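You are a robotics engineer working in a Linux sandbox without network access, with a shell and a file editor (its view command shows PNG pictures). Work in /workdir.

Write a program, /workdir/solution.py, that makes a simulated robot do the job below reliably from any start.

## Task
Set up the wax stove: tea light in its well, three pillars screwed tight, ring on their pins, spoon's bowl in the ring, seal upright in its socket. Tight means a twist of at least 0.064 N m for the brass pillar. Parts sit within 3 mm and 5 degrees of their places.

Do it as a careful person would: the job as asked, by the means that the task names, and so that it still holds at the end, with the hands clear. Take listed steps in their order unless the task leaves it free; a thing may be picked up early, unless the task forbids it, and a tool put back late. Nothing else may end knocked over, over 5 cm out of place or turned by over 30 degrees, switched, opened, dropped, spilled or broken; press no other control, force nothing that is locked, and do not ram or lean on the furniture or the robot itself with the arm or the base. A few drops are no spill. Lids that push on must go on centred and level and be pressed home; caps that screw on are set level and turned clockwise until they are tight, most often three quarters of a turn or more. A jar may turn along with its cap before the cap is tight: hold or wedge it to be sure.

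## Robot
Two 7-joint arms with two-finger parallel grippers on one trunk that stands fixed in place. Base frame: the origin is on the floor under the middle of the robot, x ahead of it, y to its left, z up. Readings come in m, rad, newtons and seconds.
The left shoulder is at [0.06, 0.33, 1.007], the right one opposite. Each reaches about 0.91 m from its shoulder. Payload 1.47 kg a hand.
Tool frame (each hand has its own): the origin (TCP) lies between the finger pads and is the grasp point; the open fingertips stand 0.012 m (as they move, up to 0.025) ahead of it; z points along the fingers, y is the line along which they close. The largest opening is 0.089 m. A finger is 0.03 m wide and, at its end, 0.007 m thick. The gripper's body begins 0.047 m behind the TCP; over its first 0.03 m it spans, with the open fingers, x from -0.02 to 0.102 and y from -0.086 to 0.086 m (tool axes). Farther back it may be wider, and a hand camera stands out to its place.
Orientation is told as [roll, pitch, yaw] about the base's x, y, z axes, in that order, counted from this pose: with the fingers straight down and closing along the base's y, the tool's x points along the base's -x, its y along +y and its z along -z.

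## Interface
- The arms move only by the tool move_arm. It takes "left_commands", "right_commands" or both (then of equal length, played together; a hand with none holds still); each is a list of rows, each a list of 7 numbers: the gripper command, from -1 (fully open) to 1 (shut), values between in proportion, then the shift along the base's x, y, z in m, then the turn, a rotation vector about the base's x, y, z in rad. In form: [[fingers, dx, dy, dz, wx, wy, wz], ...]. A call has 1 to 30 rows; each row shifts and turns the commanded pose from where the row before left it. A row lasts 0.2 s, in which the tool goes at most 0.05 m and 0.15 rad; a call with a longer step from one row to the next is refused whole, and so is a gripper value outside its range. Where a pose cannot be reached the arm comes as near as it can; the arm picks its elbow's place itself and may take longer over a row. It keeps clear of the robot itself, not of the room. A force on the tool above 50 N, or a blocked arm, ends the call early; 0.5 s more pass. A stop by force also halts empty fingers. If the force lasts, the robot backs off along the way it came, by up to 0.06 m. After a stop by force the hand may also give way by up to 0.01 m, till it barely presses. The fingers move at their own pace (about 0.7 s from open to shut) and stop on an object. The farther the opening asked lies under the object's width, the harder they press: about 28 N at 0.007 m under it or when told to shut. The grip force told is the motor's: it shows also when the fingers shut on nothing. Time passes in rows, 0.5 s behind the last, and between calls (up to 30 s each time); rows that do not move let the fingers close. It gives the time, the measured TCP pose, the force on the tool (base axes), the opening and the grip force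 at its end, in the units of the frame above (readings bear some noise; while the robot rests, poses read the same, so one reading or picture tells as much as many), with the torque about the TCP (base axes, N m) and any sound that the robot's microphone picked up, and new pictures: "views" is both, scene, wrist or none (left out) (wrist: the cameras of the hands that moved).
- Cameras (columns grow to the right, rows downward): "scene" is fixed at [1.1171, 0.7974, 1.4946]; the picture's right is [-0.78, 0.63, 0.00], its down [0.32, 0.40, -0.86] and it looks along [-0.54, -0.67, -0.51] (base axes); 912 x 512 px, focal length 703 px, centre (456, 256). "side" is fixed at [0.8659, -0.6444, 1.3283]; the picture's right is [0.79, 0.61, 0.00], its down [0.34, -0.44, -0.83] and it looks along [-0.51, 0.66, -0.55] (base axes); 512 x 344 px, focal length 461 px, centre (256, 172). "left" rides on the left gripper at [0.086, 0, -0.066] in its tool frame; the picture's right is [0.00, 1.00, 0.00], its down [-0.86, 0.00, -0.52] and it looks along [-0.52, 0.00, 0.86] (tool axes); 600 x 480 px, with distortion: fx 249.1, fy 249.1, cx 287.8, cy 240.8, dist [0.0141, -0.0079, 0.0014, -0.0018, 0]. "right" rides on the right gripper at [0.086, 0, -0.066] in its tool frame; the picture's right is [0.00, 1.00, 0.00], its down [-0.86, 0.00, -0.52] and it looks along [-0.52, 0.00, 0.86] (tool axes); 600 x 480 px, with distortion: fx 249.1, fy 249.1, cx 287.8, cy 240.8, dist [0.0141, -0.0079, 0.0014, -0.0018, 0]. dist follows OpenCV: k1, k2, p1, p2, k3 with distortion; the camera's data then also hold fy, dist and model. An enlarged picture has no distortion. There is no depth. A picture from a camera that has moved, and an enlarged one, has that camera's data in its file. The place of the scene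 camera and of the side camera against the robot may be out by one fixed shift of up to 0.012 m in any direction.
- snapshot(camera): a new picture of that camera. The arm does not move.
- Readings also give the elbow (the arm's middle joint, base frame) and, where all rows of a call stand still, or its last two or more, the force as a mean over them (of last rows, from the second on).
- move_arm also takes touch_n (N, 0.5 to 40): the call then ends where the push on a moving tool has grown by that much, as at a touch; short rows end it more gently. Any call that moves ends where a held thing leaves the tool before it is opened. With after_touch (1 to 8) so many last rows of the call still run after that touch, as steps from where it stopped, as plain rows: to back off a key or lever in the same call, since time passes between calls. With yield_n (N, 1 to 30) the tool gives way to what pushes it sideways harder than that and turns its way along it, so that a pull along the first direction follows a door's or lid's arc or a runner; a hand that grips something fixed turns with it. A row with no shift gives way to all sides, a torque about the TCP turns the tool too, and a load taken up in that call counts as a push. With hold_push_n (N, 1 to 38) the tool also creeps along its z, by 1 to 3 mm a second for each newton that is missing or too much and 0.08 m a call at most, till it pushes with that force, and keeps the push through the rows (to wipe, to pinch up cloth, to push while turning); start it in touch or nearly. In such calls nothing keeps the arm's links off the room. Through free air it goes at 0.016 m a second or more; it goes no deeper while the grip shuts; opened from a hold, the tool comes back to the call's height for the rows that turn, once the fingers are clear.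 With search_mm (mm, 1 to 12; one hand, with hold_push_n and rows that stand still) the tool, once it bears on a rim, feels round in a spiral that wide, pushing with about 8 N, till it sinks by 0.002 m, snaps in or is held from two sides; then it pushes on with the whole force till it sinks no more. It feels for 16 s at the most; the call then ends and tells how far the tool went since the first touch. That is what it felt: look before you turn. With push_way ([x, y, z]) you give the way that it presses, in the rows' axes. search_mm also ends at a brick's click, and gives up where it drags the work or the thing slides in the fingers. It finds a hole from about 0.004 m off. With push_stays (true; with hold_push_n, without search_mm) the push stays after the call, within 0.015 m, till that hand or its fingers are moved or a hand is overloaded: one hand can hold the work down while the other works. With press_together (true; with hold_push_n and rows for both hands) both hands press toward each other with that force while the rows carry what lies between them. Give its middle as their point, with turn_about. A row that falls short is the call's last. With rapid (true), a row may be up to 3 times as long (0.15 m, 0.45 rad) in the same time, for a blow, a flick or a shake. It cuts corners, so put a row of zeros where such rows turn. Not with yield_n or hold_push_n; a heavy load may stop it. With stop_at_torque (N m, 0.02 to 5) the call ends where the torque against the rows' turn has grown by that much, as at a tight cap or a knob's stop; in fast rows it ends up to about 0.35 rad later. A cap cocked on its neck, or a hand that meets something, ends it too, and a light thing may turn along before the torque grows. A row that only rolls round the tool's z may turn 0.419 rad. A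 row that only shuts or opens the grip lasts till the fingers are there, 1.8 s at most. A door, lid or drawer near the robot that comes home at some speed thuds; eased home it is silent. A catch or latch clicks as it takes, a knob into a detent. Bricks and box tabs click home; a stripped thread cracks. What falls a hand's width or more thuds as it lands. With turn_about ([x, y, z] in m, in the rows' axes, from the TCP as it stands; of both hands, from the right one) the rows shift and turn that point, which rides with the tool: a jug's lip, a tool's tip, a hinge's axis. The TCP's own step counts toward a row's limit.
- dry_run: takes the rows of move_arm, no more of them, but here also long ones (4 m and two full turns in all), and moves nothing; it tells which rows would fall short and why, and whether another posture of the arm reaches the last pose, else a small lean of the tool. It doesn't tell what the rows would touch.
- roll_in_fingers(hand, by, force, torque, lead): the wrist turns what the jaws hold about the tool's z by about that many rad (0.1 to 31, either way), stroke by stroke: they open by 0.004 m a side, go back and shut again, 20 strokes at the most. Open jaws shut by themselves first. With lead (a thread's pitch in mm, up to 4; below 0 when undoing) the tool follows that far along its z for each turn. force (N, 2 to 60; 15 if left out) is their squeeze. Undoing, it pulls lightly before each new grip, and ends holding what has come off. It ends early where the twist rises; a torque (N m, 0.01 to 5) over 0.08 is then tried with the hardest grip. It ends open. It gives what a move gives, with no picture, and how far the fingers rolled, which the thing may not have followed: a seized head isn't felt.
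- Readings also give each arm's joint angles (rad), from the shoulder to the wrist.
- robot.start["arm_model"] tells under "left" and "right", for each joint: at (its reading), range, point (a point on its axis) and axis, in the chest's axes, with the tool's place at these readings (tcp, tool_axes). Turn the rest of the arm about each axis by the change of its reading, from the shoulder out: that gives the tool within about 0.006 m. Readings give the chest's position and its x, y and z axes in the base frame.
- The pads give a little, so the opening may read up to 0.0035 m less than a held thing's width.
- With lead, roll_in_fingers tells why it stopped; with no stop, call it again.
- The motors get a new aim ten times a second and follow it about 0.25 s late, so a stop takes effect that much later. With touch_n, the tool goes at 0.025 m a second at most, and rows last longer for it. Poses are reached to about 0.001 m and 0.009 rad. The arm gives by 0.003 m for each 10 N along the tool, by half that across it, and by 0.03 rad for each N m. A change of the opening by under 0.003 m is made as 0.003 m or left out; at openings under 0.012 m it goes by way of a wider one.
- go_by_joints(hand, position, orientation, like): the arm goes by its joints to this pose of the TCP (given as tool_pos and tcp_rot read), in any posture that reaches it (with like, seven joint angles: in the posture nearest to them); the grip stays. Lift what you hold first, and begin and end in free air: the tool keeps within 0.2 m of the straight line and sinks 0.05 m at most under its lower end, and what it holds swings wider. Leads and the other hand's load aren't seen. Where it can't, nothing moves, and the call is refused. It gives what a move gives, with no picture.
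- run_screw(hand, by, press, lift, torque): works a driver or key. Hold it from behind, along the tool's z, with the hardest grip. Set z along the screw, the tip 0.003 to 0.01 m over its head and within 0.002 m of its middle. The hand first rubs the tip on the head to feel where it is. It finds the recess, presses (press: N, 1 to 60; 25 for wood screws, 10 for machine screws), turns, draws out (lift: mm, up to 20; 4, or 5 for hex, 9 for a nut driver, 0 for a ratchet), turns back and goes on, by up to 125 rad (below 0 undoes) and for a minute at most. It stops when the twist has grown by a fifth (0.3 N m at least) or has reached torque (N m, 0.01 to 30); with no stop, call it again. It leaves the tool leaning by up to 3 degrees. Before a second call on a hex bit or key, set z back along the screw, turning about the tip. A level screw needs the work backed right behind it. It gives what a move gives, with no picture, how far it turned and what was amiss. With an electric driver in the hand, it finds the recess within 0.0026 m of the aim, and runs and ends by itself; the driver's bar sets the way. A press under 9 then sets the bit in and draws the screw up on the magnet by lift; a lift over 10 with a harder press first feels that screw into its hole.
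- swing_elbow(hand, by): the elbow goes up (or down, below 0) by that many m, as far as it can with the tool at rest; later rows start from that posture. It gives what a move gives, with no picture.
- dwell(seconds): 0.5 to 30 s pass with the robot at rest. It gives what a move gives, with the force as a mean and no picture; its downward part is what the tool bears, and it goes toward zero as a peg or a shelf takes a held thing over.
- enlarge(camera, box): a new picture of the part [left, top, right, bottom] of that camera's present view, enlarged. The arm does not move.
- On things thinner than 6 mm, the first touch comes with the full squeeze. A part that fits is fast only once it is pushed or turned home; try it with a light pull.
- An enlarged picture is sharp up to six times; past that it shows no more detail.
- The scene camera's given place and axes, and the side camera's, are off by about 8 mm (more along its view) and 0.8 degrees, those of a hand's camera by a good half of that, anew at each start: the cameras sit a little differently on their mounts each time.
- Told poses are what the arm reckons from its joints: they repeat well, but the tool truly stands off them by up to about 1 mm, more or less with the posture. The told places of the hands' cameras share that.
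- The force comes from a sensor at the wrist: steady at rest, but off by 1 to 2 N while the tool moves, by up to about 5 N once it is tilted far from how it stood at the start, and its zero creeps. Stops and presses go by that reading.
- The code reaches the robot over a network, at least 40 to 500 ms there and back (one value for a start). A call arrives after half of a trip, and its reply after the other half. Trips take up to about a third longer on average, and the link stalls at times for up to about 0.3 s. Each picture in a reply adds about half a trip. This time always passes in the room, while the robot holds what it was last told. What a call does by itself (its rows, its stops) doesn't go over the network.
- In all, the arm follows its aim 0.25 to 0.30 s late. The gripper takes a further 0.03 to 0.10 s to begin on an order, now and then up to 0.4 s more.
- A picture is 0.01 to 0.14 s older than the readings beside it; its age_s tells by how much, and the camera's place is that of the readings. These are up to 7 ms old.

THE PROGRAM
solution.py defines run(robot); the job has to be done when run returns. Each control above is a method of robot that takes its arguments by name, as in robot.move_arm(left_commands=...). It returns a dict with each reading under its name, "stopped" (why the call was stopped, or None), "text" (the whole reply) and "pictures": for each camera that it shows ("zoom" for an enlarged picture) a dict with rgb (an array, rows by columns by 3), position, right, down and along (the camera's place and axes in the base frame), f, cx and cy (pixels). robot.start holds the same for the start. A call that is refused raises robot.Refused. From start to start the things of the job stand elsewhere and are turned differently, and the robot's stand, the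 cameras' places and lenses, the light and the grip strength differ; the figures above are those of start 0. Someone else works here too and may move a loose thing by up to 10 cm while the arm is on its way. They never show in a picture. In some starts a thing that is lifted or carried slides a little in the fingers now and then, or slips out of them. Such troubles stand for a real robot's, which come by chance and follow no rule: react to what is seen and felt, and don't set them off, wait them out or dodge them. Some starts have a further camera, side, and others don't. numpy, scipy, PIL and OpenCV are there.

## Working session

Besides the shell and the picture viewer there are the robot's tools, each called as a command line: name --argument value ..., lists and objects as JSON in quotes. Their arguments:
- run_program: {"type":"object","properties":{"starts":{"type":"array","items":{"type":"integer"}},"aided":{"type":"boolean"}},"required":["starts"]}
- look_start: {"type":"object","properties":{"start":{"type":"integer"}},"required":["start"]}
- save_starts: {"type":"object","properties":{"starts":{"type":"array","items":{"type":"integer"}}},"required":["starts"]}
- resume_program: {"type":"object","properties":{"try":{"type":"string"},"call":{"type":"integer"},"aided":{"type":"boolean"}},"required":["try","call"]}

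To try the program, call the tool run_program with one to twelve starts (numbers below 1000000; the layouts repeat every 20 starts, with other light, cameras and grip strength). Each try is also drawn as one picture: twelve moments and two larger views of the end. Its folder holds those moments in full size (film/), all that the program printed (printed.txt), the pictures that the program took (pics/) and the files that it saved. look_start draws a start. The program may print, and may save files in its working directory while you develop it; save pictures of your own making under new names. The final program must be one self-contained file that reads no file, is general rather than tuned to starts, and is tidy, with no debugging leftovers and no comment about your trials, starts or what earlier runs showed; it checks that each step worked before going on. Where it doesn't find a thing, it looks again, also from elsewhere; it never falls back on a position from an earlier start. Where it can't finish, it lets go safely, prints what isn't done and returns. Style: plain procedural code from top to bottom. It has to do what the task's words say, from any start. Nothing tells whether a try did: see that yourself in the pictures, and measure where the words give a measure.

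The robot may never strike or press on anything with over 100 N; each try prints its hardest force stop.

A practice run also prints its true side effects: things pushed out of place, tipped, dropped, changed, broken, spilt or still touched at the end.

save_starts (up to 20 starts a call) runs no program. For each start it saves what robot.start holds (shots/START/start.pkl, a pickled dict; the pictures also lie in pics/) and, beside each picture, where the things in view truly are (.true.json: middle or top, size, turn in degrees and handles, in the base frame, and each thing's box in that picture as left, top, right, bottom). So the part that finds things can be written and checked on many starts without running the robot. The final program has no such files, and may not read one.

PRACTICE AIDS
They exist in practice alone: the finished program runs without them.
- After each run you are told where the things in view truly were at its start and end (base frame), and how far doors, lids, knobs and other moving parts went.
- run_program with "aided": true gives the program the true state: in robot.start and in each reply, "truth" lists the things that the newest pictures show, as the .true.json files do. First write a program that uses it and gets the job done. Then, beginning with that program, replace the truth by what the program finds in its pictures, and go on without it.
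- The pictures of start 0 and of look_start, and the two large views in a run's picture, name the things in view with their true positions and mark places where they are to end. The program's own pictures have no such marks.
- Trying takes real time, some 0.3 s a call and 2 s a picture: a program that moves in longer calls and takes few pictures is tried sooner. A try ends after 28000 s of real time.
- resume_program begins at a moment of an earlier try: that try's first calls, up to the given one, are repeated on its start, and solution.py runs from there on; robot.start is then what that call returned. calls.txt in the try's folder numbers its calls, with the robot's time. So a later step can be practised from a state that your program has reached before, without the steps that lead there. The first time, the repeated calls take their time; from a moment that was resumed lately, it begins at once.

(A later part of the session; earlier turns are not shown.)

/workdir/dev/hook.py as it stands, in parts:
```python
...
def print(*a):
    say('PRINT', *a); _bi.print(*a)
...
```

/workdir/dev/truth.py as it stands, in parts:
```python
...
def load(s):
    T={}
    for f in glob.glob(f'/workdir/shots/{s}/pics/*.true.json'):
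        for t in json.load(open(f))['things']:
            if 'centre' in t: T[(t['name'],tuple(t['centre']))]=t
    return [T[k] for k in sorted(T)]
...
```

View /workdir/runs/036_start249/film.png

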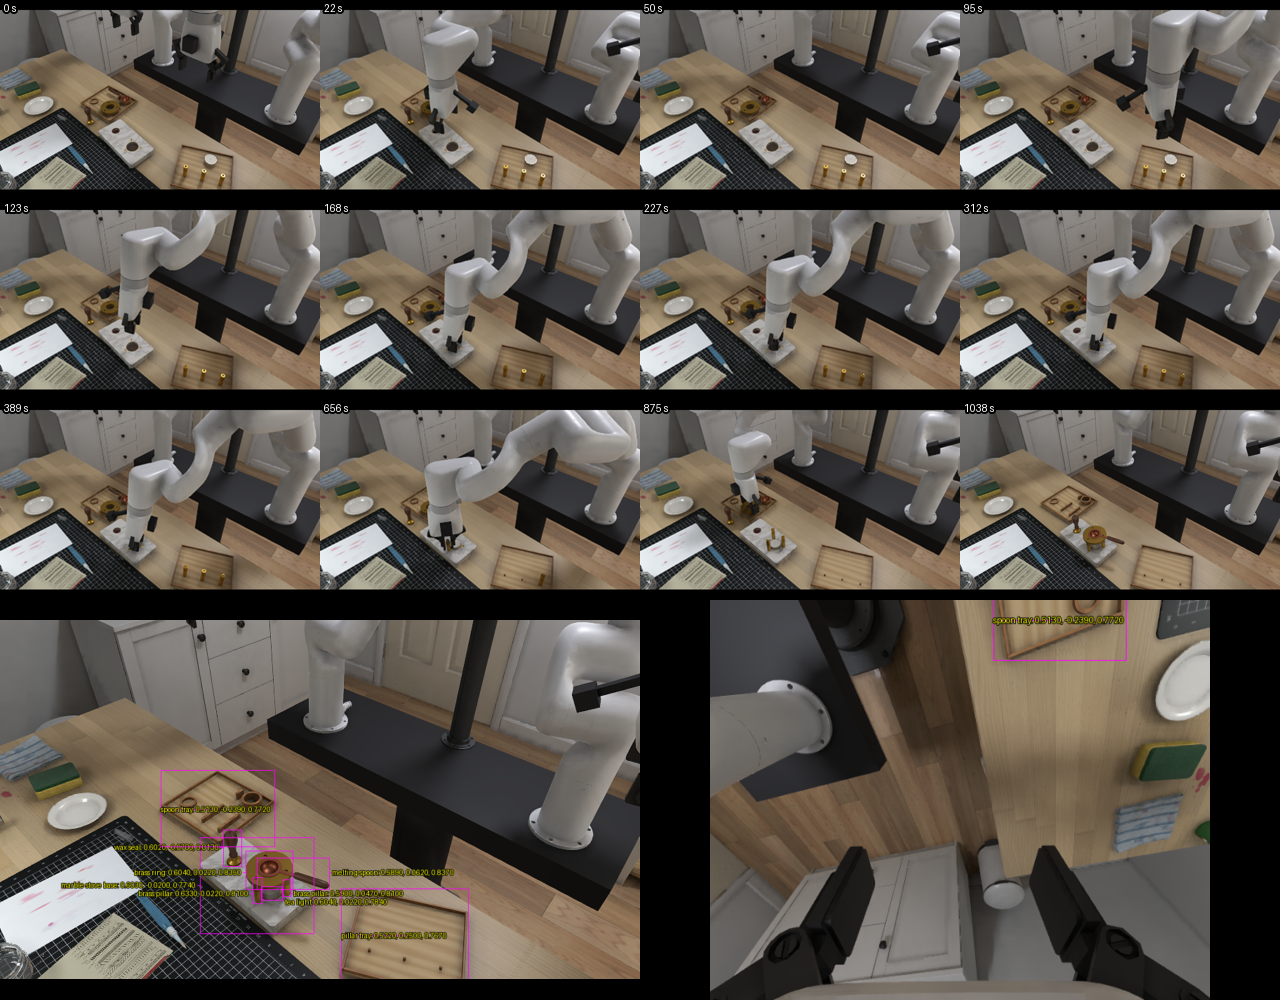

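```bash
cd /workdir && wc -l solution.py && grep -n "^def " solution.py && ls runs/036_start249/pics | grep png | tr '\n' ' '; sed -n 150,260p runs/036_start249/calls.txt | tr '\n' ';'
```

```text
1587 solution.py
32:def unit(v):
36:def turn(v):
40:def rotvec(R):
44:def frame(place=(0, 0, 0), axes=np.eye(3)):
50:def spin(angle):
54:def nudge(x):
58:def apply(T, points):
62:def raised(T, by):
66:def heading(v):
70:def angle_between(a, b):
74:def swing(a, b):
79:def circle(count, span=2 * np.pi):
83:def polar(radius, angle, height=0.0):
87:def lathe(profile, at=(0, 0, 0), count=48):
92:def rod(profile, height, count=24):
97:def block(xs, ys, zs):
118:def piece(points, channel=None, sign=0, kind="solid", lip=0):
158:def mark(channel, contrast, inside, outside, kind=None):
166:def flank_mark(channel, contrast, inside, outside, heights):
171:def round_mark(channel, contrast, inside, outside, heights, at=(0, 0, 0), count=8, kind=None):
176:def crest_mark(channel, contrast, inside, outside):
182:def border(x, y, z):
221:def tipped(angles, count):
241:def disc(radius, height):
245:def upstand(radius, heights, at=(0, 0, 0), count=12):
270:def hold(point, width, leans, beyonds, along=None, aside=0, cost=0, drop=0):
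313:def call(job, control, **arguments):
320:def settle(job):
325:def tool(job, hand):
330:def gap(job, hand):
334:def fingertip(opening):
339:def hand_boxes(opening):
349:def hand_corners(opening):
354:def bearing(job, hand, place):
358:def stretch(job, hand, T):
365:def lean_and_twist(job, hand, T, near=np.pi):
377:def posed(job, hand, place, twist, lean=(0, 0, 0)):
382:def eased(job, hand, T, pivot):
392:def overhead(job, hand, T, points):
398:def path(job, hand, start, goal, twists, step=0.045, angle=0.14):
411:def rows_along(job, hand, poses):
416:def twist_now(job, hand):
420:def play(job, hand, rows, **options):
433:def move(job, hand, goal, step=0.045, unwind=False, **options):
440:def carried_points(job, hand):
446:def rise(job, hand):
453:def travel(job, hand, goal):
468:def park(job, hand):
474:def take_turn(job, hand):
486:def set_fingers(job, hand, opening):
491:def trim(job, hand, goal, point, within):
510:def channels(rgb):
522:def look(job, hand, point, radius):
542:def blanked(view, shapes, margin=0):
552:def finger_shapes(opening):
566:def project(view, points):
571:def sample(image, pixels):
578:def hull(view, points):
585:def covered(view, points, pixels, margin):
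591:def outline(view, points):
604:def visible_outlines(view, shape, T, hidden):
630:def pixel_size(view, spots):
634:def edge_profiles(view, part, spots, normals, steps):
647:def find_edges(view, part, spots, normals, reach):
666:def fit(views, shape, T, spread, reaches, basis=None, hidden=(), least=12):
721:def likeness(views, m, places, axes):
742:def on_edge(name, T):
746:def marks_of(name, T):
750:def candidates(views, name, spot, radius, heights, tilts):
772:def lying(T):
776:def standing(name, T):
780:def middle_of(name, T):
784:def centre_of(name, T):
788:def apart(name, T, U):
792:def solids(name, T):
796:def on_the_stove(job, but=None):
800:def still_loose(job, name):
804:def fit_loose(job, views, name, T, reaches=(6, 4, 3, 2, 1.5, 1.2)):
814:def rated_fit(job, views, name, T):
828:def best_fit(job, views, name, rating, T):
839:def right_way_round(job, views, T):
844:def facing(view, T):
848:def by_its_wick(views, T):
857:def distinct(name, rated, count):
866:def detect(job, views, name, spot, radius):
888:def view_from(job, hand, point, radius, twist, distance, pitch=0.0):
899:def two_views(job, hand, point, radius, twists):
908:def nearer_hand(spot):
912:def take_note(job, name, rated):
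920:def survey(job, hand, spot, radius, twists):
929:def note_trays(job, views, spot, radius):
937:def search_plan(job, last_seen):
947:def find(job, name):
969:def find_base(job, hand):
980:def calibrate(job, hand):
1006:def get_bearings(job):
1027:def obstacles(job, near, leave_out=None):
1038:def with_margin(points, margin):
1042:def crowding(T, opening, rows, floor):
1053:def awkwardness(job, hand, T):
1061:def approaches(way, T):
1069:def grips(job, name, T):
1089:def turns_of(name):
1096:def best_seat(job, hand, grip, places):
1113:def let_go_opening(grip):
1117:def within_reach(job, hand, grip, seat):
1133:def best_plans(job, hand, choices, places):
1147:def plan(job, name, poses, places):
1158:def plan_to_turn(job, name, T):
1178:def way_out(job, name, T):
1190:def from_under_the_ring(job, name, T):
1198:def press_on(job, name, T):
1218:def look_again(job, hand, name, T, views):
1229:def pick_up(job, hand, grip, views):
1261:def drag_clear(job, name, T, views):
1278:def fit_load(view, grip):
1300:def measure_load(job, hand):
1312:def measure_base(job, hand, views):
1324:def carry_over(job, hand, seat):
1342:def lower_into(job, hand, seat, entry, rest):
1376:def let_go(job, hand):
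1382:def put_back(job, hand):
1392:def screw_pose(job, hand, seat):
1397:def reach_for_screwing(job, seat):
1414:def screw_tight(job, hand):
1427:def sits_in(T, seat, within):
1432:def misplaced(job, views):
1446:def inspect(job):
1465:def carry_to(job, name, views, poses, places, legs=4):
1495:def bring(job, name, places):
1517:def free_hands(job):
1535:def steps_left(job):
1542:def assemble(job):
1563:def new_job(robot):
1575:def run(robot):
000_left.png 000_right.png 000_scene.png 000_side.png 005_zoom.png 009_zoom.png 013_zoom.png 016_zoom.png 020_zoom.png 024_zoom.png 027_zoom.png 031_zoom.png 035_zoom.png 040_zoom.png 044_zoom.png 047_zoom.png 051_zoom.png 054_zoom.png 058_zoom.png 062_zoom.png 066_zoom.png 070_zoom.png 077_zoom.png 082_zoom.png 090_zoom.png 091_zoom.png 095_zoom.png 096_zoom.png 111_zoom.png 115_zoom.png 116_zoom.png 125_zoom.png 129_zoom.png 130_zoom.png 139_zoom.png 144_zoom.png 145_zoom.png 149_zoom.png 150_zoom.png 158_zoom.png 162_zoom.png 163_zoom.png 171_zoom.png 175_zoom.png 176_zoom.png 191_zoom.png 202_zoom.png 205_zoom.png 211_zoom.png 215_zoom.png 223_zoom.png 224_zoom.png 227_zoom.png 228_zoom.png 245_zoom.png 248_zoom.png 251_zoom.png 254_zoom.png 260_zoom.png 264_zoom.png 271_zoom.png 272_zoom.png 276_zoom.png 277_zoom.png 293_zoom.png 296_zoom.png 299_zoom.png 303_zoom.png 308_zoom.png 312_zoom.png 319_zoom.png 320_zoom.png 324_zoom.png 325_zoom.png 345_zoom.png 348_zoom.png 351_zoom.png 354_zoom.png 360_zoom.png 364_zoom.png 371_zoom.png 372_zoom.png 375_zoom.png 376_zoom.png 395_zoom.png 398_zoom.png 404_zoom.png 407_zoom.png 410_zoom.png 413_zoom.png 418_zoom.png 428_zoom.png 436_zoom.png 437_zoom.png 440_zoom.png 441_zoom.png 456_zoom.png 459_zoom.png 462_zoom.png 465_zoom.png 469_zoom.png 472_zoom.png 477_zoom.png 485_zoom.png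 492_zoom.png 493_zoom.png 496_zoom.png 497_zoom.png 512_zoom.png 515_zoom.png 518_zoom.png 521_zoom.png 526_zoom.png 530_zoom.png 537_zoom.png 538_zoom.png 541_zoom.png 542_zoom.png 557_zoom.png 560_zoom.png 150 286.0 s dwell;151 286.8 s move_arm;152 287.9 s dwell;153 288.7 s move_arm;154 289.8 s dwell;155 290.6 s move_arm;156 291.6 s dwell;157 293.5 s move_arm;158 294.6 s dwell;159 311.8 s move_arm;160 312.9 s dwell;161 312.9 s enlarge;162 314.4 s move_arm;163 315.9 s move_arm;164 318.5 s move_arm;165 323.8 s move_arm;166 324.8 s move_arm;167 326.2 s move_arm;168 327.4 s move_arm;169 329.5 s move_arm;170 330.6 s dwell;171 330.9 s enlarge;172 334.4 s move_arm;173 335.5 s dwell;174 335.6 s enlarge;175 349.3 s dry_run;176 354.4 s move_arm;177 355.6 s move_arm;178 356.7 s dwell;179 356.7 s enlarge;180 360.4 s move_arm;181 361.8 s move_arm;182 362.8 s dwell;183 362.9 s enlarge;184 364.3 s move_arm;185 365.4 s dwell;186 366.8 s move_arm;187 368.2 s move_arm;188 371.6 s move_arm;189 372.6 s dwell;190 372.7 s enlarge;191 373.1 s enlarge;192 377.2 s move_arm;193 378.3 s dwell;194 378.4 s enlarge;195 378.7 s enlarge;196 379.6 s move_arm;197 380.7 s dwell;198 381.5 s move_arm;199 382.6 s dwell;200 383.4 s move_arm;201 384.5 s dwell;202 385.3 s move_arm;203 386.4 s dwell;204 388.7 s move_arm;205 389.8 s dwell;206 390.8 s move_arm;207 392.4 s move_arm;208 393.6 s move_arm;209 395.0 s move_arm;210 396.1 s dwell;211 396.2 s enlarge;212 399.6 s move_arm;213 400.6 s dwell;214 400.7 s enlarge;215 403.1 s move_arm;216 404.2 s dwell;217 404.2 s enlarge;218 407.5 s move_arm;219 408.6 s dwell;220 408.7 s enlarge;221 416.9 s dry_run;222 418.5 s move_arm;223 419.9 s move_arm;224 421.0 s dwell;225 421.0 s enlarge;226 424.0 s move_arm;227 425.4 s move_arm;228 426.4 s dwell;229 426.5 s enlarge;230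 427.6 s move_arm;231 428.7 s dwell;232 430.1 s move_arm;233 431.7 s move_arm;234 433.7 s move_arm;235 434.8 s dwell;236 434.9 s enlarge;237 435.0 s enlarge;238 438.9 s move_arm;239 439.9 s dwell;240 440.0 s enlarge;241 440.1 s enlarge;242 441.1 s move_arm;243 442.2 s dwell;244 443.0 s move_arm;245 444.1 s dwell;246 446.0 s move_arm;247 447.1 s dwell;248 448.5 s move_arm;249 515.1 s roll_in_fingers;250 526.5 s roll_in_fingers;251 527.6 s move_arm;252 528.8 s move_arm;253 530.0 s move_arm;254 531.0 s move_arm;255 532.1 s dwell;256 532.2 s enlarge;257 535.5 s move_arm;258 536.5 s dwell;259 536.6 s enlarge;260 538.9 s move_arm;
```

```bash
cd /workdir && sed -n 1296,1392p solution.py; python3 - <<'EOF'
from PIL import Image, ImageDraw
names=['082','090','091','095','096','111','115','116','125','129','130','139','144','145','149','150','158','162','163','171','175','176','191','202','205','211','215','223','224','227','228','245']
W=8; s=240
im=Image.new('RGB',(W*s,4*s))
for i,n in enumerate(names):
    p=Image.open(f'runs/036_start249/pics/{n}_zoom.png').convert('RGB'); p.thumbnail((s,s))
    ImageDraw.Draw(p).text((3,3),n,fill=(255,255,0))
    im.paste(p,((i%W)*s,(i//W)*s))
im.save('/tmp/m249.png')
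EOF
```

```text
                best = rating, T
    return best[1]


def measure_load(job, hand):
    """Finds how the part sits in the fingers now; tells whether it has slid."""
    grip = job.load[hand]
    settle(job)
    view = look(job, hand, centre_of(grip.name, tool(job, hand) @ grip.held), 1.2 * SIGHT[grip.name])
    grip.held = inv(view.wrist) @ fit_load(view, grip)
    slid = norm(apply(grip.held - grip.taken, BODIES[grip.name]), axis=1).max() > 3 * MM
    if slid:
        grip.taken = grip.held
    return slid


def measure_base(job, hand, views):
    """Finds the base anew in the views; false if they show that it is not where it was."""
    load = job.load[hand]
    hidden = on_the_stove(job) + (solids(load.name, views[0].wrist @ load.held) if load else [])
    spread = [0.003, 0.003, 0.0007, 0.002, 0.002, 0.02]
    T, matched = fit(views, SHAPES["base"], job.base, spread, (5,) + FINE, hidden=hidden, least=25)
    if matched < 0.45:
        return False
    job.base = T
    return True


def carry_over(job, hand, seat):
    """Brings the load over its seat, and checks there that it and the base are as they were."""
    grip = job.load[hand]
    for _ in range(4):
        take_turn(job, hand)
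        travel(job, hand, job.base @ seat @ inv(grip.held))
        slid = measure_load(job, hand)
        there = measure_base(job, hand, [look(job, hand, job.base[:3, 3], 0.11)])
        if there and not slid:
            return seat
        if not there:
            find_base(job, OTHER[hand])
        cost, seat = best_seat(job, hand, grip, [seat @ spin(-heading(seat[:3, 0]))])
        if cost > 2 * TOO_COSTLY:
            break
    raise Setback(f"the {grip.name} could not be brought over its place")


def lower_into(job, hand, seat, entry, rest):
    """Lowers the load into a seat that is entry deep; tells whether it bears there, rest high."""
    grip = job.load[hand]
    slack, push = max(0.5 * (entry - rest), 2 * MM), 5 if entry and grip.name not in FLAT else 3

    def aim(height):
        return job.base @ frame(height * Z) @ seat @ inv(grip.held)

    def is_down(lowest):
        settle(job)
        x, y, z = (inv(job.base) @ tool(job, hand) @ grip.held - seat)[:3, 3]
        return lowest < z - rest < slack and np.hypot(x, y) < 7 * MM

    for attempt in range(3):
        if move(job, hand, aim(entry + 8 * MM), 0.01, touch_n=3):
            move(job, hand, raised(tool(job, hand), 8 * MM))
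        measure_load(job, hand)
        if not measure_base(job, hand, [look(job, hand, apply(job.base, seat[:3, 3] / 2), 0.085)]):
            return False
        move(job, hand, aim(entry + 4 * MM), 0.01, touch_n=3)
        trim(job, hand, aim(entry + 4 * MM), grip.held[:3, 3], 0.5 * MM)
        if move(job, hand, raised(tool(job, hand), rest - entry - 9 * MM), 0.002, touch_n=push):
            if is_down(-6 * MM):
                return True
            if entry and grip.name != "spoon":
                play(job, hand, [[job.grip[hand], 0, 0, 0, 0, 0, 0]] * 3, hold_push_n=5,
                     search_mm=3 + attempt, push_way=(-job.base[:3, 2]).tolist())
        measure_load(job, hand)  # a part may give way in the fingers before its seat is felt
        if is_down(-3 * MM):
            return True
        move(job, hand, raised(tool(job, hand), entry - rest))
    return False


def let_go(job, hand):
    grip, job.load[hand] = job.load[hand], None
    job.loose[grip.name].insert(0, tool(job, hand) @ grip.held)
    set_fingers(job, hand, let_go_opening(grip))


def put_back(job, hand):
    """Sets the load down where it was taken from."""
    grip = job.load[hand]
    take_turn(job, hand)
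    pose = grip.source @ inv(grip.held)
    travel(job, hand, pose)
    move(job, hand, raised(pose, -5 * MM), 0.005, touch_n=3)
    let_go(job, hand)


def screw_pose(job, hand, seat):
```

View /tmp/m249.png

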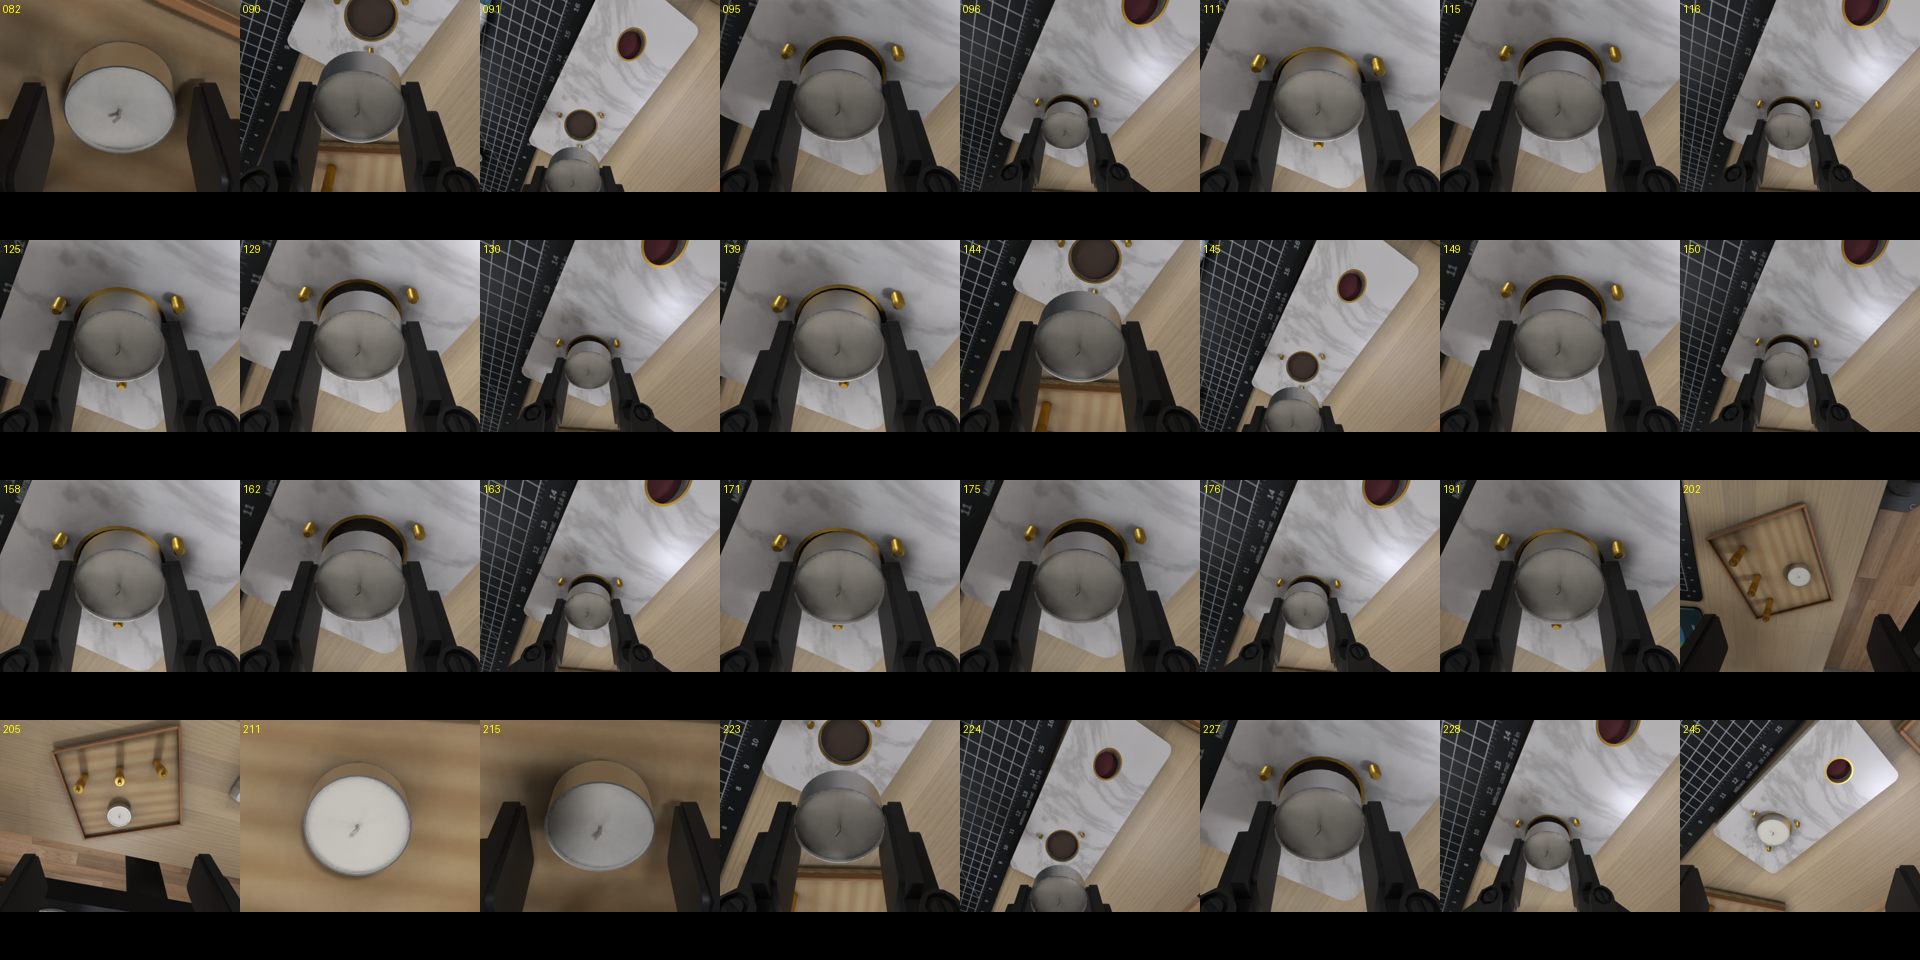

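```bash
cd /workdir && python3 - <<'EOF'
import json
for n in ['082','090','095','111','115','125','129','139','149','158','162','171','175','191','215','223','227']:
    d=json.load(open(f'runs/036_start249/pics/{n}_zoom.json'))
    print(n,{k:d[k] for k in d if k in('position','along')})
EOF
sed -n 1,31p solution.py; sed -n 100,312p solution.py
```

```text
082 {'position': [0.4311, 0.1935, 0.8671], 'along': [0.3327, 0.3287, -0.8839]}
090 {'position': [0.6399, -0.0488, 0.9769], 'along': [-0.121, 0.4354, -0.892]}
095 {'position': [0.6394, -0.0482, 0.8933], 'along': [-0.1169, 0.4304, -0.8951]}
111 {'position': [0.6388, -0.0499, 0.8814], 'along': [-0.1238, 0.4433, -0.8878]}
115 {'position': [0.6376, -0.0494, 0.8922], 'along': [-0.1262, 0.4412, -0.8885]}
125 {'position': [0.6351, -0.0489, 0.8822], 'along': [-0.1103, 0.4369, -0.8928]}
129 {'position': [0.6374, -0.0499, 0.8933], 'along': [-0.1319, 0.4361, -0.8902]}
139 {'position': [0.6334, -0.0452, 0.8826], 'along': [-0.1216, 0.4207, -0.8989]}
149 {'position': [0.6361, -0.0455, 0.8923], 'along': [-0.1365, 0.4265, -0.8941]}
158 {'position': [0.6342, -0.0475, 0.8826], 'along': [-0.1377, 0.4233, -0.8955]}
162 {'position': [0.6347, -0.046, 0.8923], 'along': [-0.1446, 0.4264, -0.8929]}
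171 {'position': [0.6342, -0.0467, 0.8817], 'along': [-0.1527, 0.4216, -0.8938]}
175 {'position': [0.6338, -0.0458, 0.8917], 'along': [-0.1401, 0.4221, -0.8957]}
191 {'position': [0.6362, -0.0456, 0.8824], 'along': [-0.1686, 0.4111, -0.8958]}
215 {'position': [0.4225, 0.2117, 0.8738], 'along': [0.3676, 0.2091, -0.9061]}
223 {'position': [0.6328, -0.0437, 0.9821], 'along': [-0.1518, 0.3819, -0.9116]}
227 {'position': [0.6333, -0.0424, 0.8982], 'along': [-0.1507, 0.375, -0.9147]}
"""Sets up the wax stove: tea light, three pillars, ring, spoon and seal.

Poses are 4 x 4 matrices in the robot's base frame. Lengths are in metres, except
where a table of a part's shape is marked as millimetres.
"""
from contextlib import suppress
from itertools import product
from types import SimpleNamespace

import cv2
import numpy as np
from scipy.optimize import least_squares
from scipy.spatial import KDTree
from scipy.spatial.transform import Rotation

MM = 0.001
X, Y, Z = np.eye(3)
inv = np.linalg.inv
norm = np.linalg.norm


class Unfinished(Exception):
    """The job cannot go on; the text says why."""


class Setback(Exception):
    """A step did not work, and may be begun again; the text says what was seen or felt."""


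# ---------------------------------------------------------------- geometry



# ---------------------------------------------------------------- the parts

THIRDS = np.radians([90, 210, 330])
WELL = np.array([-42 * MM, 0, 0])
SOCKET = np.array([58 * MM, 0, 0])
STUDS = [WELL + polar(29 * MM, a) for a in THIRDS]
CUP = np.array([-55, -48, 0]) * MM
HOOP = np.array([55, 35, 0]) * MM
SLAB_HEIGHT = 22 * MM
WELL_DEPTH = 5 * MM
SOCKET_DEPTH = 10 * MM
STUD_HEIGHT = 8 * MM
PILLAR_HEIGHT = 50.5 * MM
RING_HEIGHT = 7 * MM


def piece(points, channel=None, sign=0, kind="solid", lip=0):
    """A convex piece of a part, inside which sign * channel is higher than around it.

    Solid pieces together make the part's silhouette. A "face" is a flat mark on the part's
    top and a "sole" one under it, a "bore" a hole of which the near edge shows, and a "top" a
    flat top of which the far edges show. A lip, so many millimetres wide, shows a second edge.
    """
    return SimpleNamespace(points=points, channel=channel, sign=sign, kind=kind, lip=lip * MM)


SHAPES = {
    "base": [piece(lathe([(21.24, 0)], WELL), "yellow", 1, "face"),
             piece(lathe([(14.63, 0)], SOCKET), "yellow", 1, "face"),
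             piece(block((-100.1, 100.1), (-50.1, 50.1), (0,)), "marble", 1, "top")]
    + [piece(lathe([(2.45, 0), (2.45, 6.76), (1.44, 8)], at, 24), "yellow", 1) for at in STUDS],
    "tea light": [piece(lathe([(19.1, 0), (19.1, 16)]), lip=1.2),
                  piece(lathe([(19.1, 16)]), kind="face", lip=1.2),
                  piece(lathe([(19.1, 0.5)]), kind="sole", lip=1.2)],
    "pillar": [piece(lathe([(5.9, 0), (5.9, 50.5)]), "yellow", 1),
               piece(lathe([(2.55, 50.5), (2.55, 54), (1.4, 56.6)], count=24), "yellow", 1)],
    "ring": [piece(lathe([(38.9, 0), (38.9, 7)], count=96), "yellow", 1),
             piece(lathe([(16.65, 7)]), "yellow", -1, "bore")]
    + [piece(lathe([(2.96, 7)], polar(29 * MM, a), 24), "light", -1, "face") for a in THIRDS],
    "spoon": [piece(lathe([(20.93, 0), (20.93, 1.7)]), "red", 1),
              piece(lathe([(14.97, 1.7)]), "red", 1, "face"),
              piece(block((19, 48), (-3.57, 3.57), (0.4, 1.6)), "red", 1),
              piece(rod([(4.44, 46.3), (5.85, 51.1), (6.24, 101.1), (2.86, 106)], 3.1), "brown", 1),
              piece(lathe([(15.8 * np.cos(a), 1.7 - 14.8 * np.sin(a))
                           for a in np.linspace(0.1, 1.5, 7)], count=24), "red", 1)],
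    "seal": [piece(lathe([(12.3, 0), (12.3, 11.2), (7, 14)]), "yellow", 1),
             piece(lathe([(6.6, 14), (6.6, 21)], count=24), "yellow", 1),
             piece(lathe([(7.1, 21), (7.7, 26), (7.7, 28), (6.05, 33)], count=24), "brown", 1),
             piece(lathe([(6.05, 33), (6.5, 40), (7.9, 48)], count=24), "brown", 1),
             piece(lathe([(7.9, 48), (10.3, 56), (11.85, 62), (11.85, 68), (11.7, 74),
                          (8.7, 79), (4, 83.6)], count=32), "brown", 1)],
    "tray": [piece(block((-90, 90), (-80, 80), [16]), kind="face"),
             piece(block((-86, 86), (-76, 76), [16]), kind="face")],
}


def mark(channel, contrast, inside, outside, kind=None):
    """Pairs of points on and beside a part, between which a channel differs by about so much.

    A mark of the kind "flat" tells nothing where the part is seen edge on.
    """
    return SimpleNamespace(channel=channel, contrast=contrast, inside=inside, outside=outside, kind=kind)


def flank_mark(channel, contrast, inside, outside, heights):
    """A mark on a turned part, which lies on its two flanks from wherever it is seen."""
    return mark(channel, contrast, *(block((-r, r), [0], heights) for r in (inside, outside)), "flanks")


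def round_mark(channel, contrast, inside, outside, heights, at=(0, 0, 0), count=8, kind=None):
    return mark(channel, contrast, *(lathe([(r, h) for h in heights], at, count)
                                     for r in (inside, outside)), kind)


def crest_mark(channel, contrast, inside, outside):
    """A mark at heights on the upper side of a tea light that stands on its edge, with its x downward."""
    arcs = [[polar(-19.1, a, h) for h in heights for a in np.linspace(-1, 1, 6)] for heights in (inside, outside)]
    return mark(channel, contrast, *np.array(arcs) * MM)


def border(x, y, z):
    """Points along the four sides of a level rectangle, from its half sizes in millimetres."""
    return np.vstack([block((-x, x), (-30, 0, 30), (z,)), block((-70, -25, 25, 70), (-y, y), (z,))])


# The first mark of each part is a round one; the search begins with that alone.
MARKS = {
    "base": [round_mark("marble", -0.3, 7, 23, [0], SOCKET),
             mark("marble", 0.25, border(92, 42, 0), border(112, 62, -10)),
             round_mark("marble", -0.3, 18, 30, [0], WELL)],
    "tea light": [round_mark("wax", 0.2, 11, 19.5, [16], count=12),
                  round_mark("marble", 0.15, 14, 26, [16]),
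                  round_mark("edge", 0.15, 18.7, 11, [16], count=12)],
    "tea light on edge": [crest_mark("edge", 0.12, (0, 16), (-5, 21)),
                          crest_mark("marble", 0.1, (4, 12), (-6, 22)),
                          crest_mark("yellow", -0.04, (4, 12), (-6, 22))],
    "pillar": [round_mark("yellow", 0.35, 0, 11, [25]),
               flank_mark("yellow", 0.35, 2, 10, range(3, 50, 9)),
               mark("yellow", 0.35, block([0], [0], (1, 51)), block([0], [0], (-15, 67)))],
    "ring": [round_mark("yellow", 0.35, 34, 46, [7], kind="flat"),
             round_mark("yellow", 0.35, 22, 11, [7], kind="flat"),
             mark("light", -0.4, *(np.array([polar(r, a, 7) for a in THIRDS]) * MM for r in (29, 22)), "flat")],
    "spoon": [round_mark("red", 0.25, 15, 27, [1]),
              mark("brown", 0.25, block((56, 70, 84, 98), (0, 0), (3,)),
                   block((56, 70, 84, 98), (-12, 12), (3,))),
              mark("red", 0.25, block((28, 40), (0, 0), (1,)), block((28, 40), (-10, 10), (1,)))],
    "seal": [round_mark("yellow", 0.35, 8, 19, [8]),
             flank_mark("brown", 0.25, 2, 13, (26, 33, 40, 47)),
             flank_mark("brown", 0.25, 6, 17, (56, 63, 70, 77))],
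    "tray": [round_mark("red", 0.1, 0, 12, [16], (-88 * MM, -78 * MM, 0)),
             mark("red", 0.1, border(88, 78, 16), border(100, 90, 10)),
             mark("red", 0.1, border(88, 78, 16), border(74, 64, 10))],
    "fittings": [round_mark("red", 0.1, 19.5, 32, [26], CUP, 12),
                 round_mark("light", 0.3, 19.5, 10, [26], CUP, 12),
                 round_mark("red", 0.1, 15.8, 27, [14], HOOP, 12),
                 mark("red", 0.1, block((-18, -18), (-55, -41), [26]), block((-26, -8), (-55, -41), [26]))],
}


def tipped(angles, count):
    return [turn(a * Z) @ turn(b * Y) for a in circle(count) for b in angles]


STANDING = [np.eye(3)]
LYING = tipped(np.radians([60, 75, 90, 105]), 48)
ATTITUDES = {
    "base": [turn(a * Z) for a in circle(120)],
    "tea light": STANDING,
    "pillar": STANDING + LYING,
    "ring": [R @ turn(a * Z) for R in STANDING + tipped([0.4], 8) for a in circle(24, 2 * np.pi / 3)],
    "spoon": tipped((-0.3, -0.1, 0.1, 0.3), 72),
    "seal": STANDING + LYING,
    "tray": [turn(a * Z) for a in circle(180)],
}
# How a round part that fell may lean or stand, and how many millimetres high its first mark then is.
FALLEN = {"tea light": [(tipped((0.35, 0.7), 10), range(5, 52, 6)), (tipped([np.pi / 2], 10), range(34, 60, 4))],
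          "ring": [(tipped((0.8, 1.25), 12), range(23, 66, 6))]}


def disc(radius, height):
    return lathe([(r, height) for r in np.linspace(0, radius, 5)], count=32)


def upstand(radius, heights, at=(0, 0, 0), count=12):
    return lathe([(radius, h) for h in heights], at, count)


# Points all over each thing, for keeping the hand clear of it.
BODIES = {
    "slab": block(np.arange(-100, 101, 2.5), np.arange(-50, 51, 2.5), [0]),
    "studs": np.vstack([upstand(2.5, (4, 8), at) for at in STUDS]),
    "peg": upstand(2.5, (4, 8)),
    "tea light": np.vstack([disc(19.1, 16), upstand(19.1, (0, 8), count=32)]),
    "pillar": np.vstack([upstand(6, np.arange(0, 51, 5)), upstand(2, [56.6])]),
    "ring": lathe(product((17, 24, 31, 39), (0, 7))),
    "spoon": np.vstack([disc(21, 1.7), disc(8, -13), block(range(21, 47, 4), (-3.6, 3.6), [1.6]),
                        rod([(6, x) for x in range(46, 107, 4)], 3.1, 8)]),
    "seal": np.vstack([part.points for part in SHAPES["seal"]]),
    "tray floor": block(np.arange(-85, 86, 2.5), np.arange(-75, 76, 2.5), [8]),
    "tray": np.vstack([block((-90, -86, 86, 90), range(-80, 81, 4), (10, 16)),
                       block(range(-90, 91, 4), (-80, -76, 76, 80), (10, 16))]),
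    "fittings": np.vstack([lathe(product((17, 22), (14, 20, 26)), CUP, 32),
                           lathe(product((13.5, 18), [14]), HOOP, 32),
                           block((-21, -15), range(-58, -37, 4), (14, 20, 26)),
                           block((-66.5, -61.5, -18.5, -13.5), range(-2, 59, 4), (14, 20))]),
}


def hold(point, width, leans, beyonds, along=None, aside=0, cost=0, drop=0):
    """A way to take a part, in millimetres: the fingers close on a point with their tips beyond it.

    They close from any side, or across the axis `along`. The tool leans about the line
    along which they close, and has the point by `aside` toward the lower edge of its fingers.
    Where the fingertips come to rest before the part does, it is let go by `drop` too high.
    """
    return SimpleNamespace(point=np.array(point) * MM, width=width * MM, along=along, cost=cost,
                           leans=sorted({s * a for a in leans for s in (-1, 1)}),
                           beyonds=np.array(beyonds) * MM, aside=aside * MM, drop=drop * MM)


SCREW_HOLD = 45 * MM
HOLDS = {
    "tea light": [hold(12 * Z, 38, (0, 0.25), (5, 2), aside=7)],
    "pillar": [hold(45 * Z, 11.8, [0], [24.9]), hold(45 * Z, 11.8, [0], [24.9], aside=10, cost=4),
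               hold(40 * Z, 11.8, (0.3, 0.6), [12], cost=3)],
    "ring": [hold(3.5 * Z, 77.6, [0], [6]), hold(3.5 * Z, 77.6, (0, 0.2), [2.5], cost=6)],
    "spoon": [hold((x, 0, 3.1), 12, (0, 0.25, 0.5), (7, 4, 2.5), X, cost=(x - 64) / 25)
              for x in (64, 78, 92, 104)]
    + [hold(0.85 * Z, 41.8, [0], [4], aside=5, cost=8, drop=3.2)],
    "seal": [hold(67 * Z, 23.7, (0, 0.3, 0.6), [14])],
}
HOLDS_LYING = {
    "tea light": [hold(12 * Z, 38, (0.75, 0.95), (3, 2), aside=5),
                  hold(4 * Z, 38, (np.pi - 0.75, np.pi - 0.95), (3, 2), aside=-5)],
    "ring": [hold(3.5 * Z, 77.6, (0.3, 0.6), [6])],
    "pillar": [hold(h * Z, 11.8, (0.45, 0.6, 0.8, 1.0), (3, 1.5), Z, 11, (40 - h) / 10) for h in (40, 28, 16)],
    "seal": [hold(66 * Z, 23.7, (0.45, 0.6, 0.8, 1.0), (7, 4), Z, 8),
             hold(35 * Z, 13, (0.45, 0.6, 0.8, 1.0), (4, 2), Z, 11, cost=2)],
}
# ---------------------------------------------------------------- the arms

SIDE = {"left": 1, "right": -1}
OTHER = {"left": "right", "right": "left"}
DOWN = np.diag([-1.0, 1.0, -1.0])
OPEN = 0.089
WRIST_BACK, WRIST_ASIDE = 0.247, 0.076
FULL_STRETCH = 0.645
CRUISE = 0.115
EASY_POSTURE = [0.3, -0.7, -0.3, 2.3, -0.2, 1.5, -1.4]
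```

```bash
cd /workdir && python3 - <<'EOF'
from PIL import Image, ImageDraw
names=['095','111','125','139','158','171','191','227']
W=4; s=480
im=Image.new('RGB',(W*s,2*384))
for i,n in enumerate(names):
    p=Image.open(f'runs/036_start249/pics/{n}_zoom.png').convert('RGB'); p.thumbnail((s,s))
    ImageDraw.Draw(p).text((3,3),n,fill=(255,255,0))
    im.paste(p,((i%W)*s,(i//W)*384))
im.save('/tmp/m249b.png')
EOF
```

```text
(no output)
```

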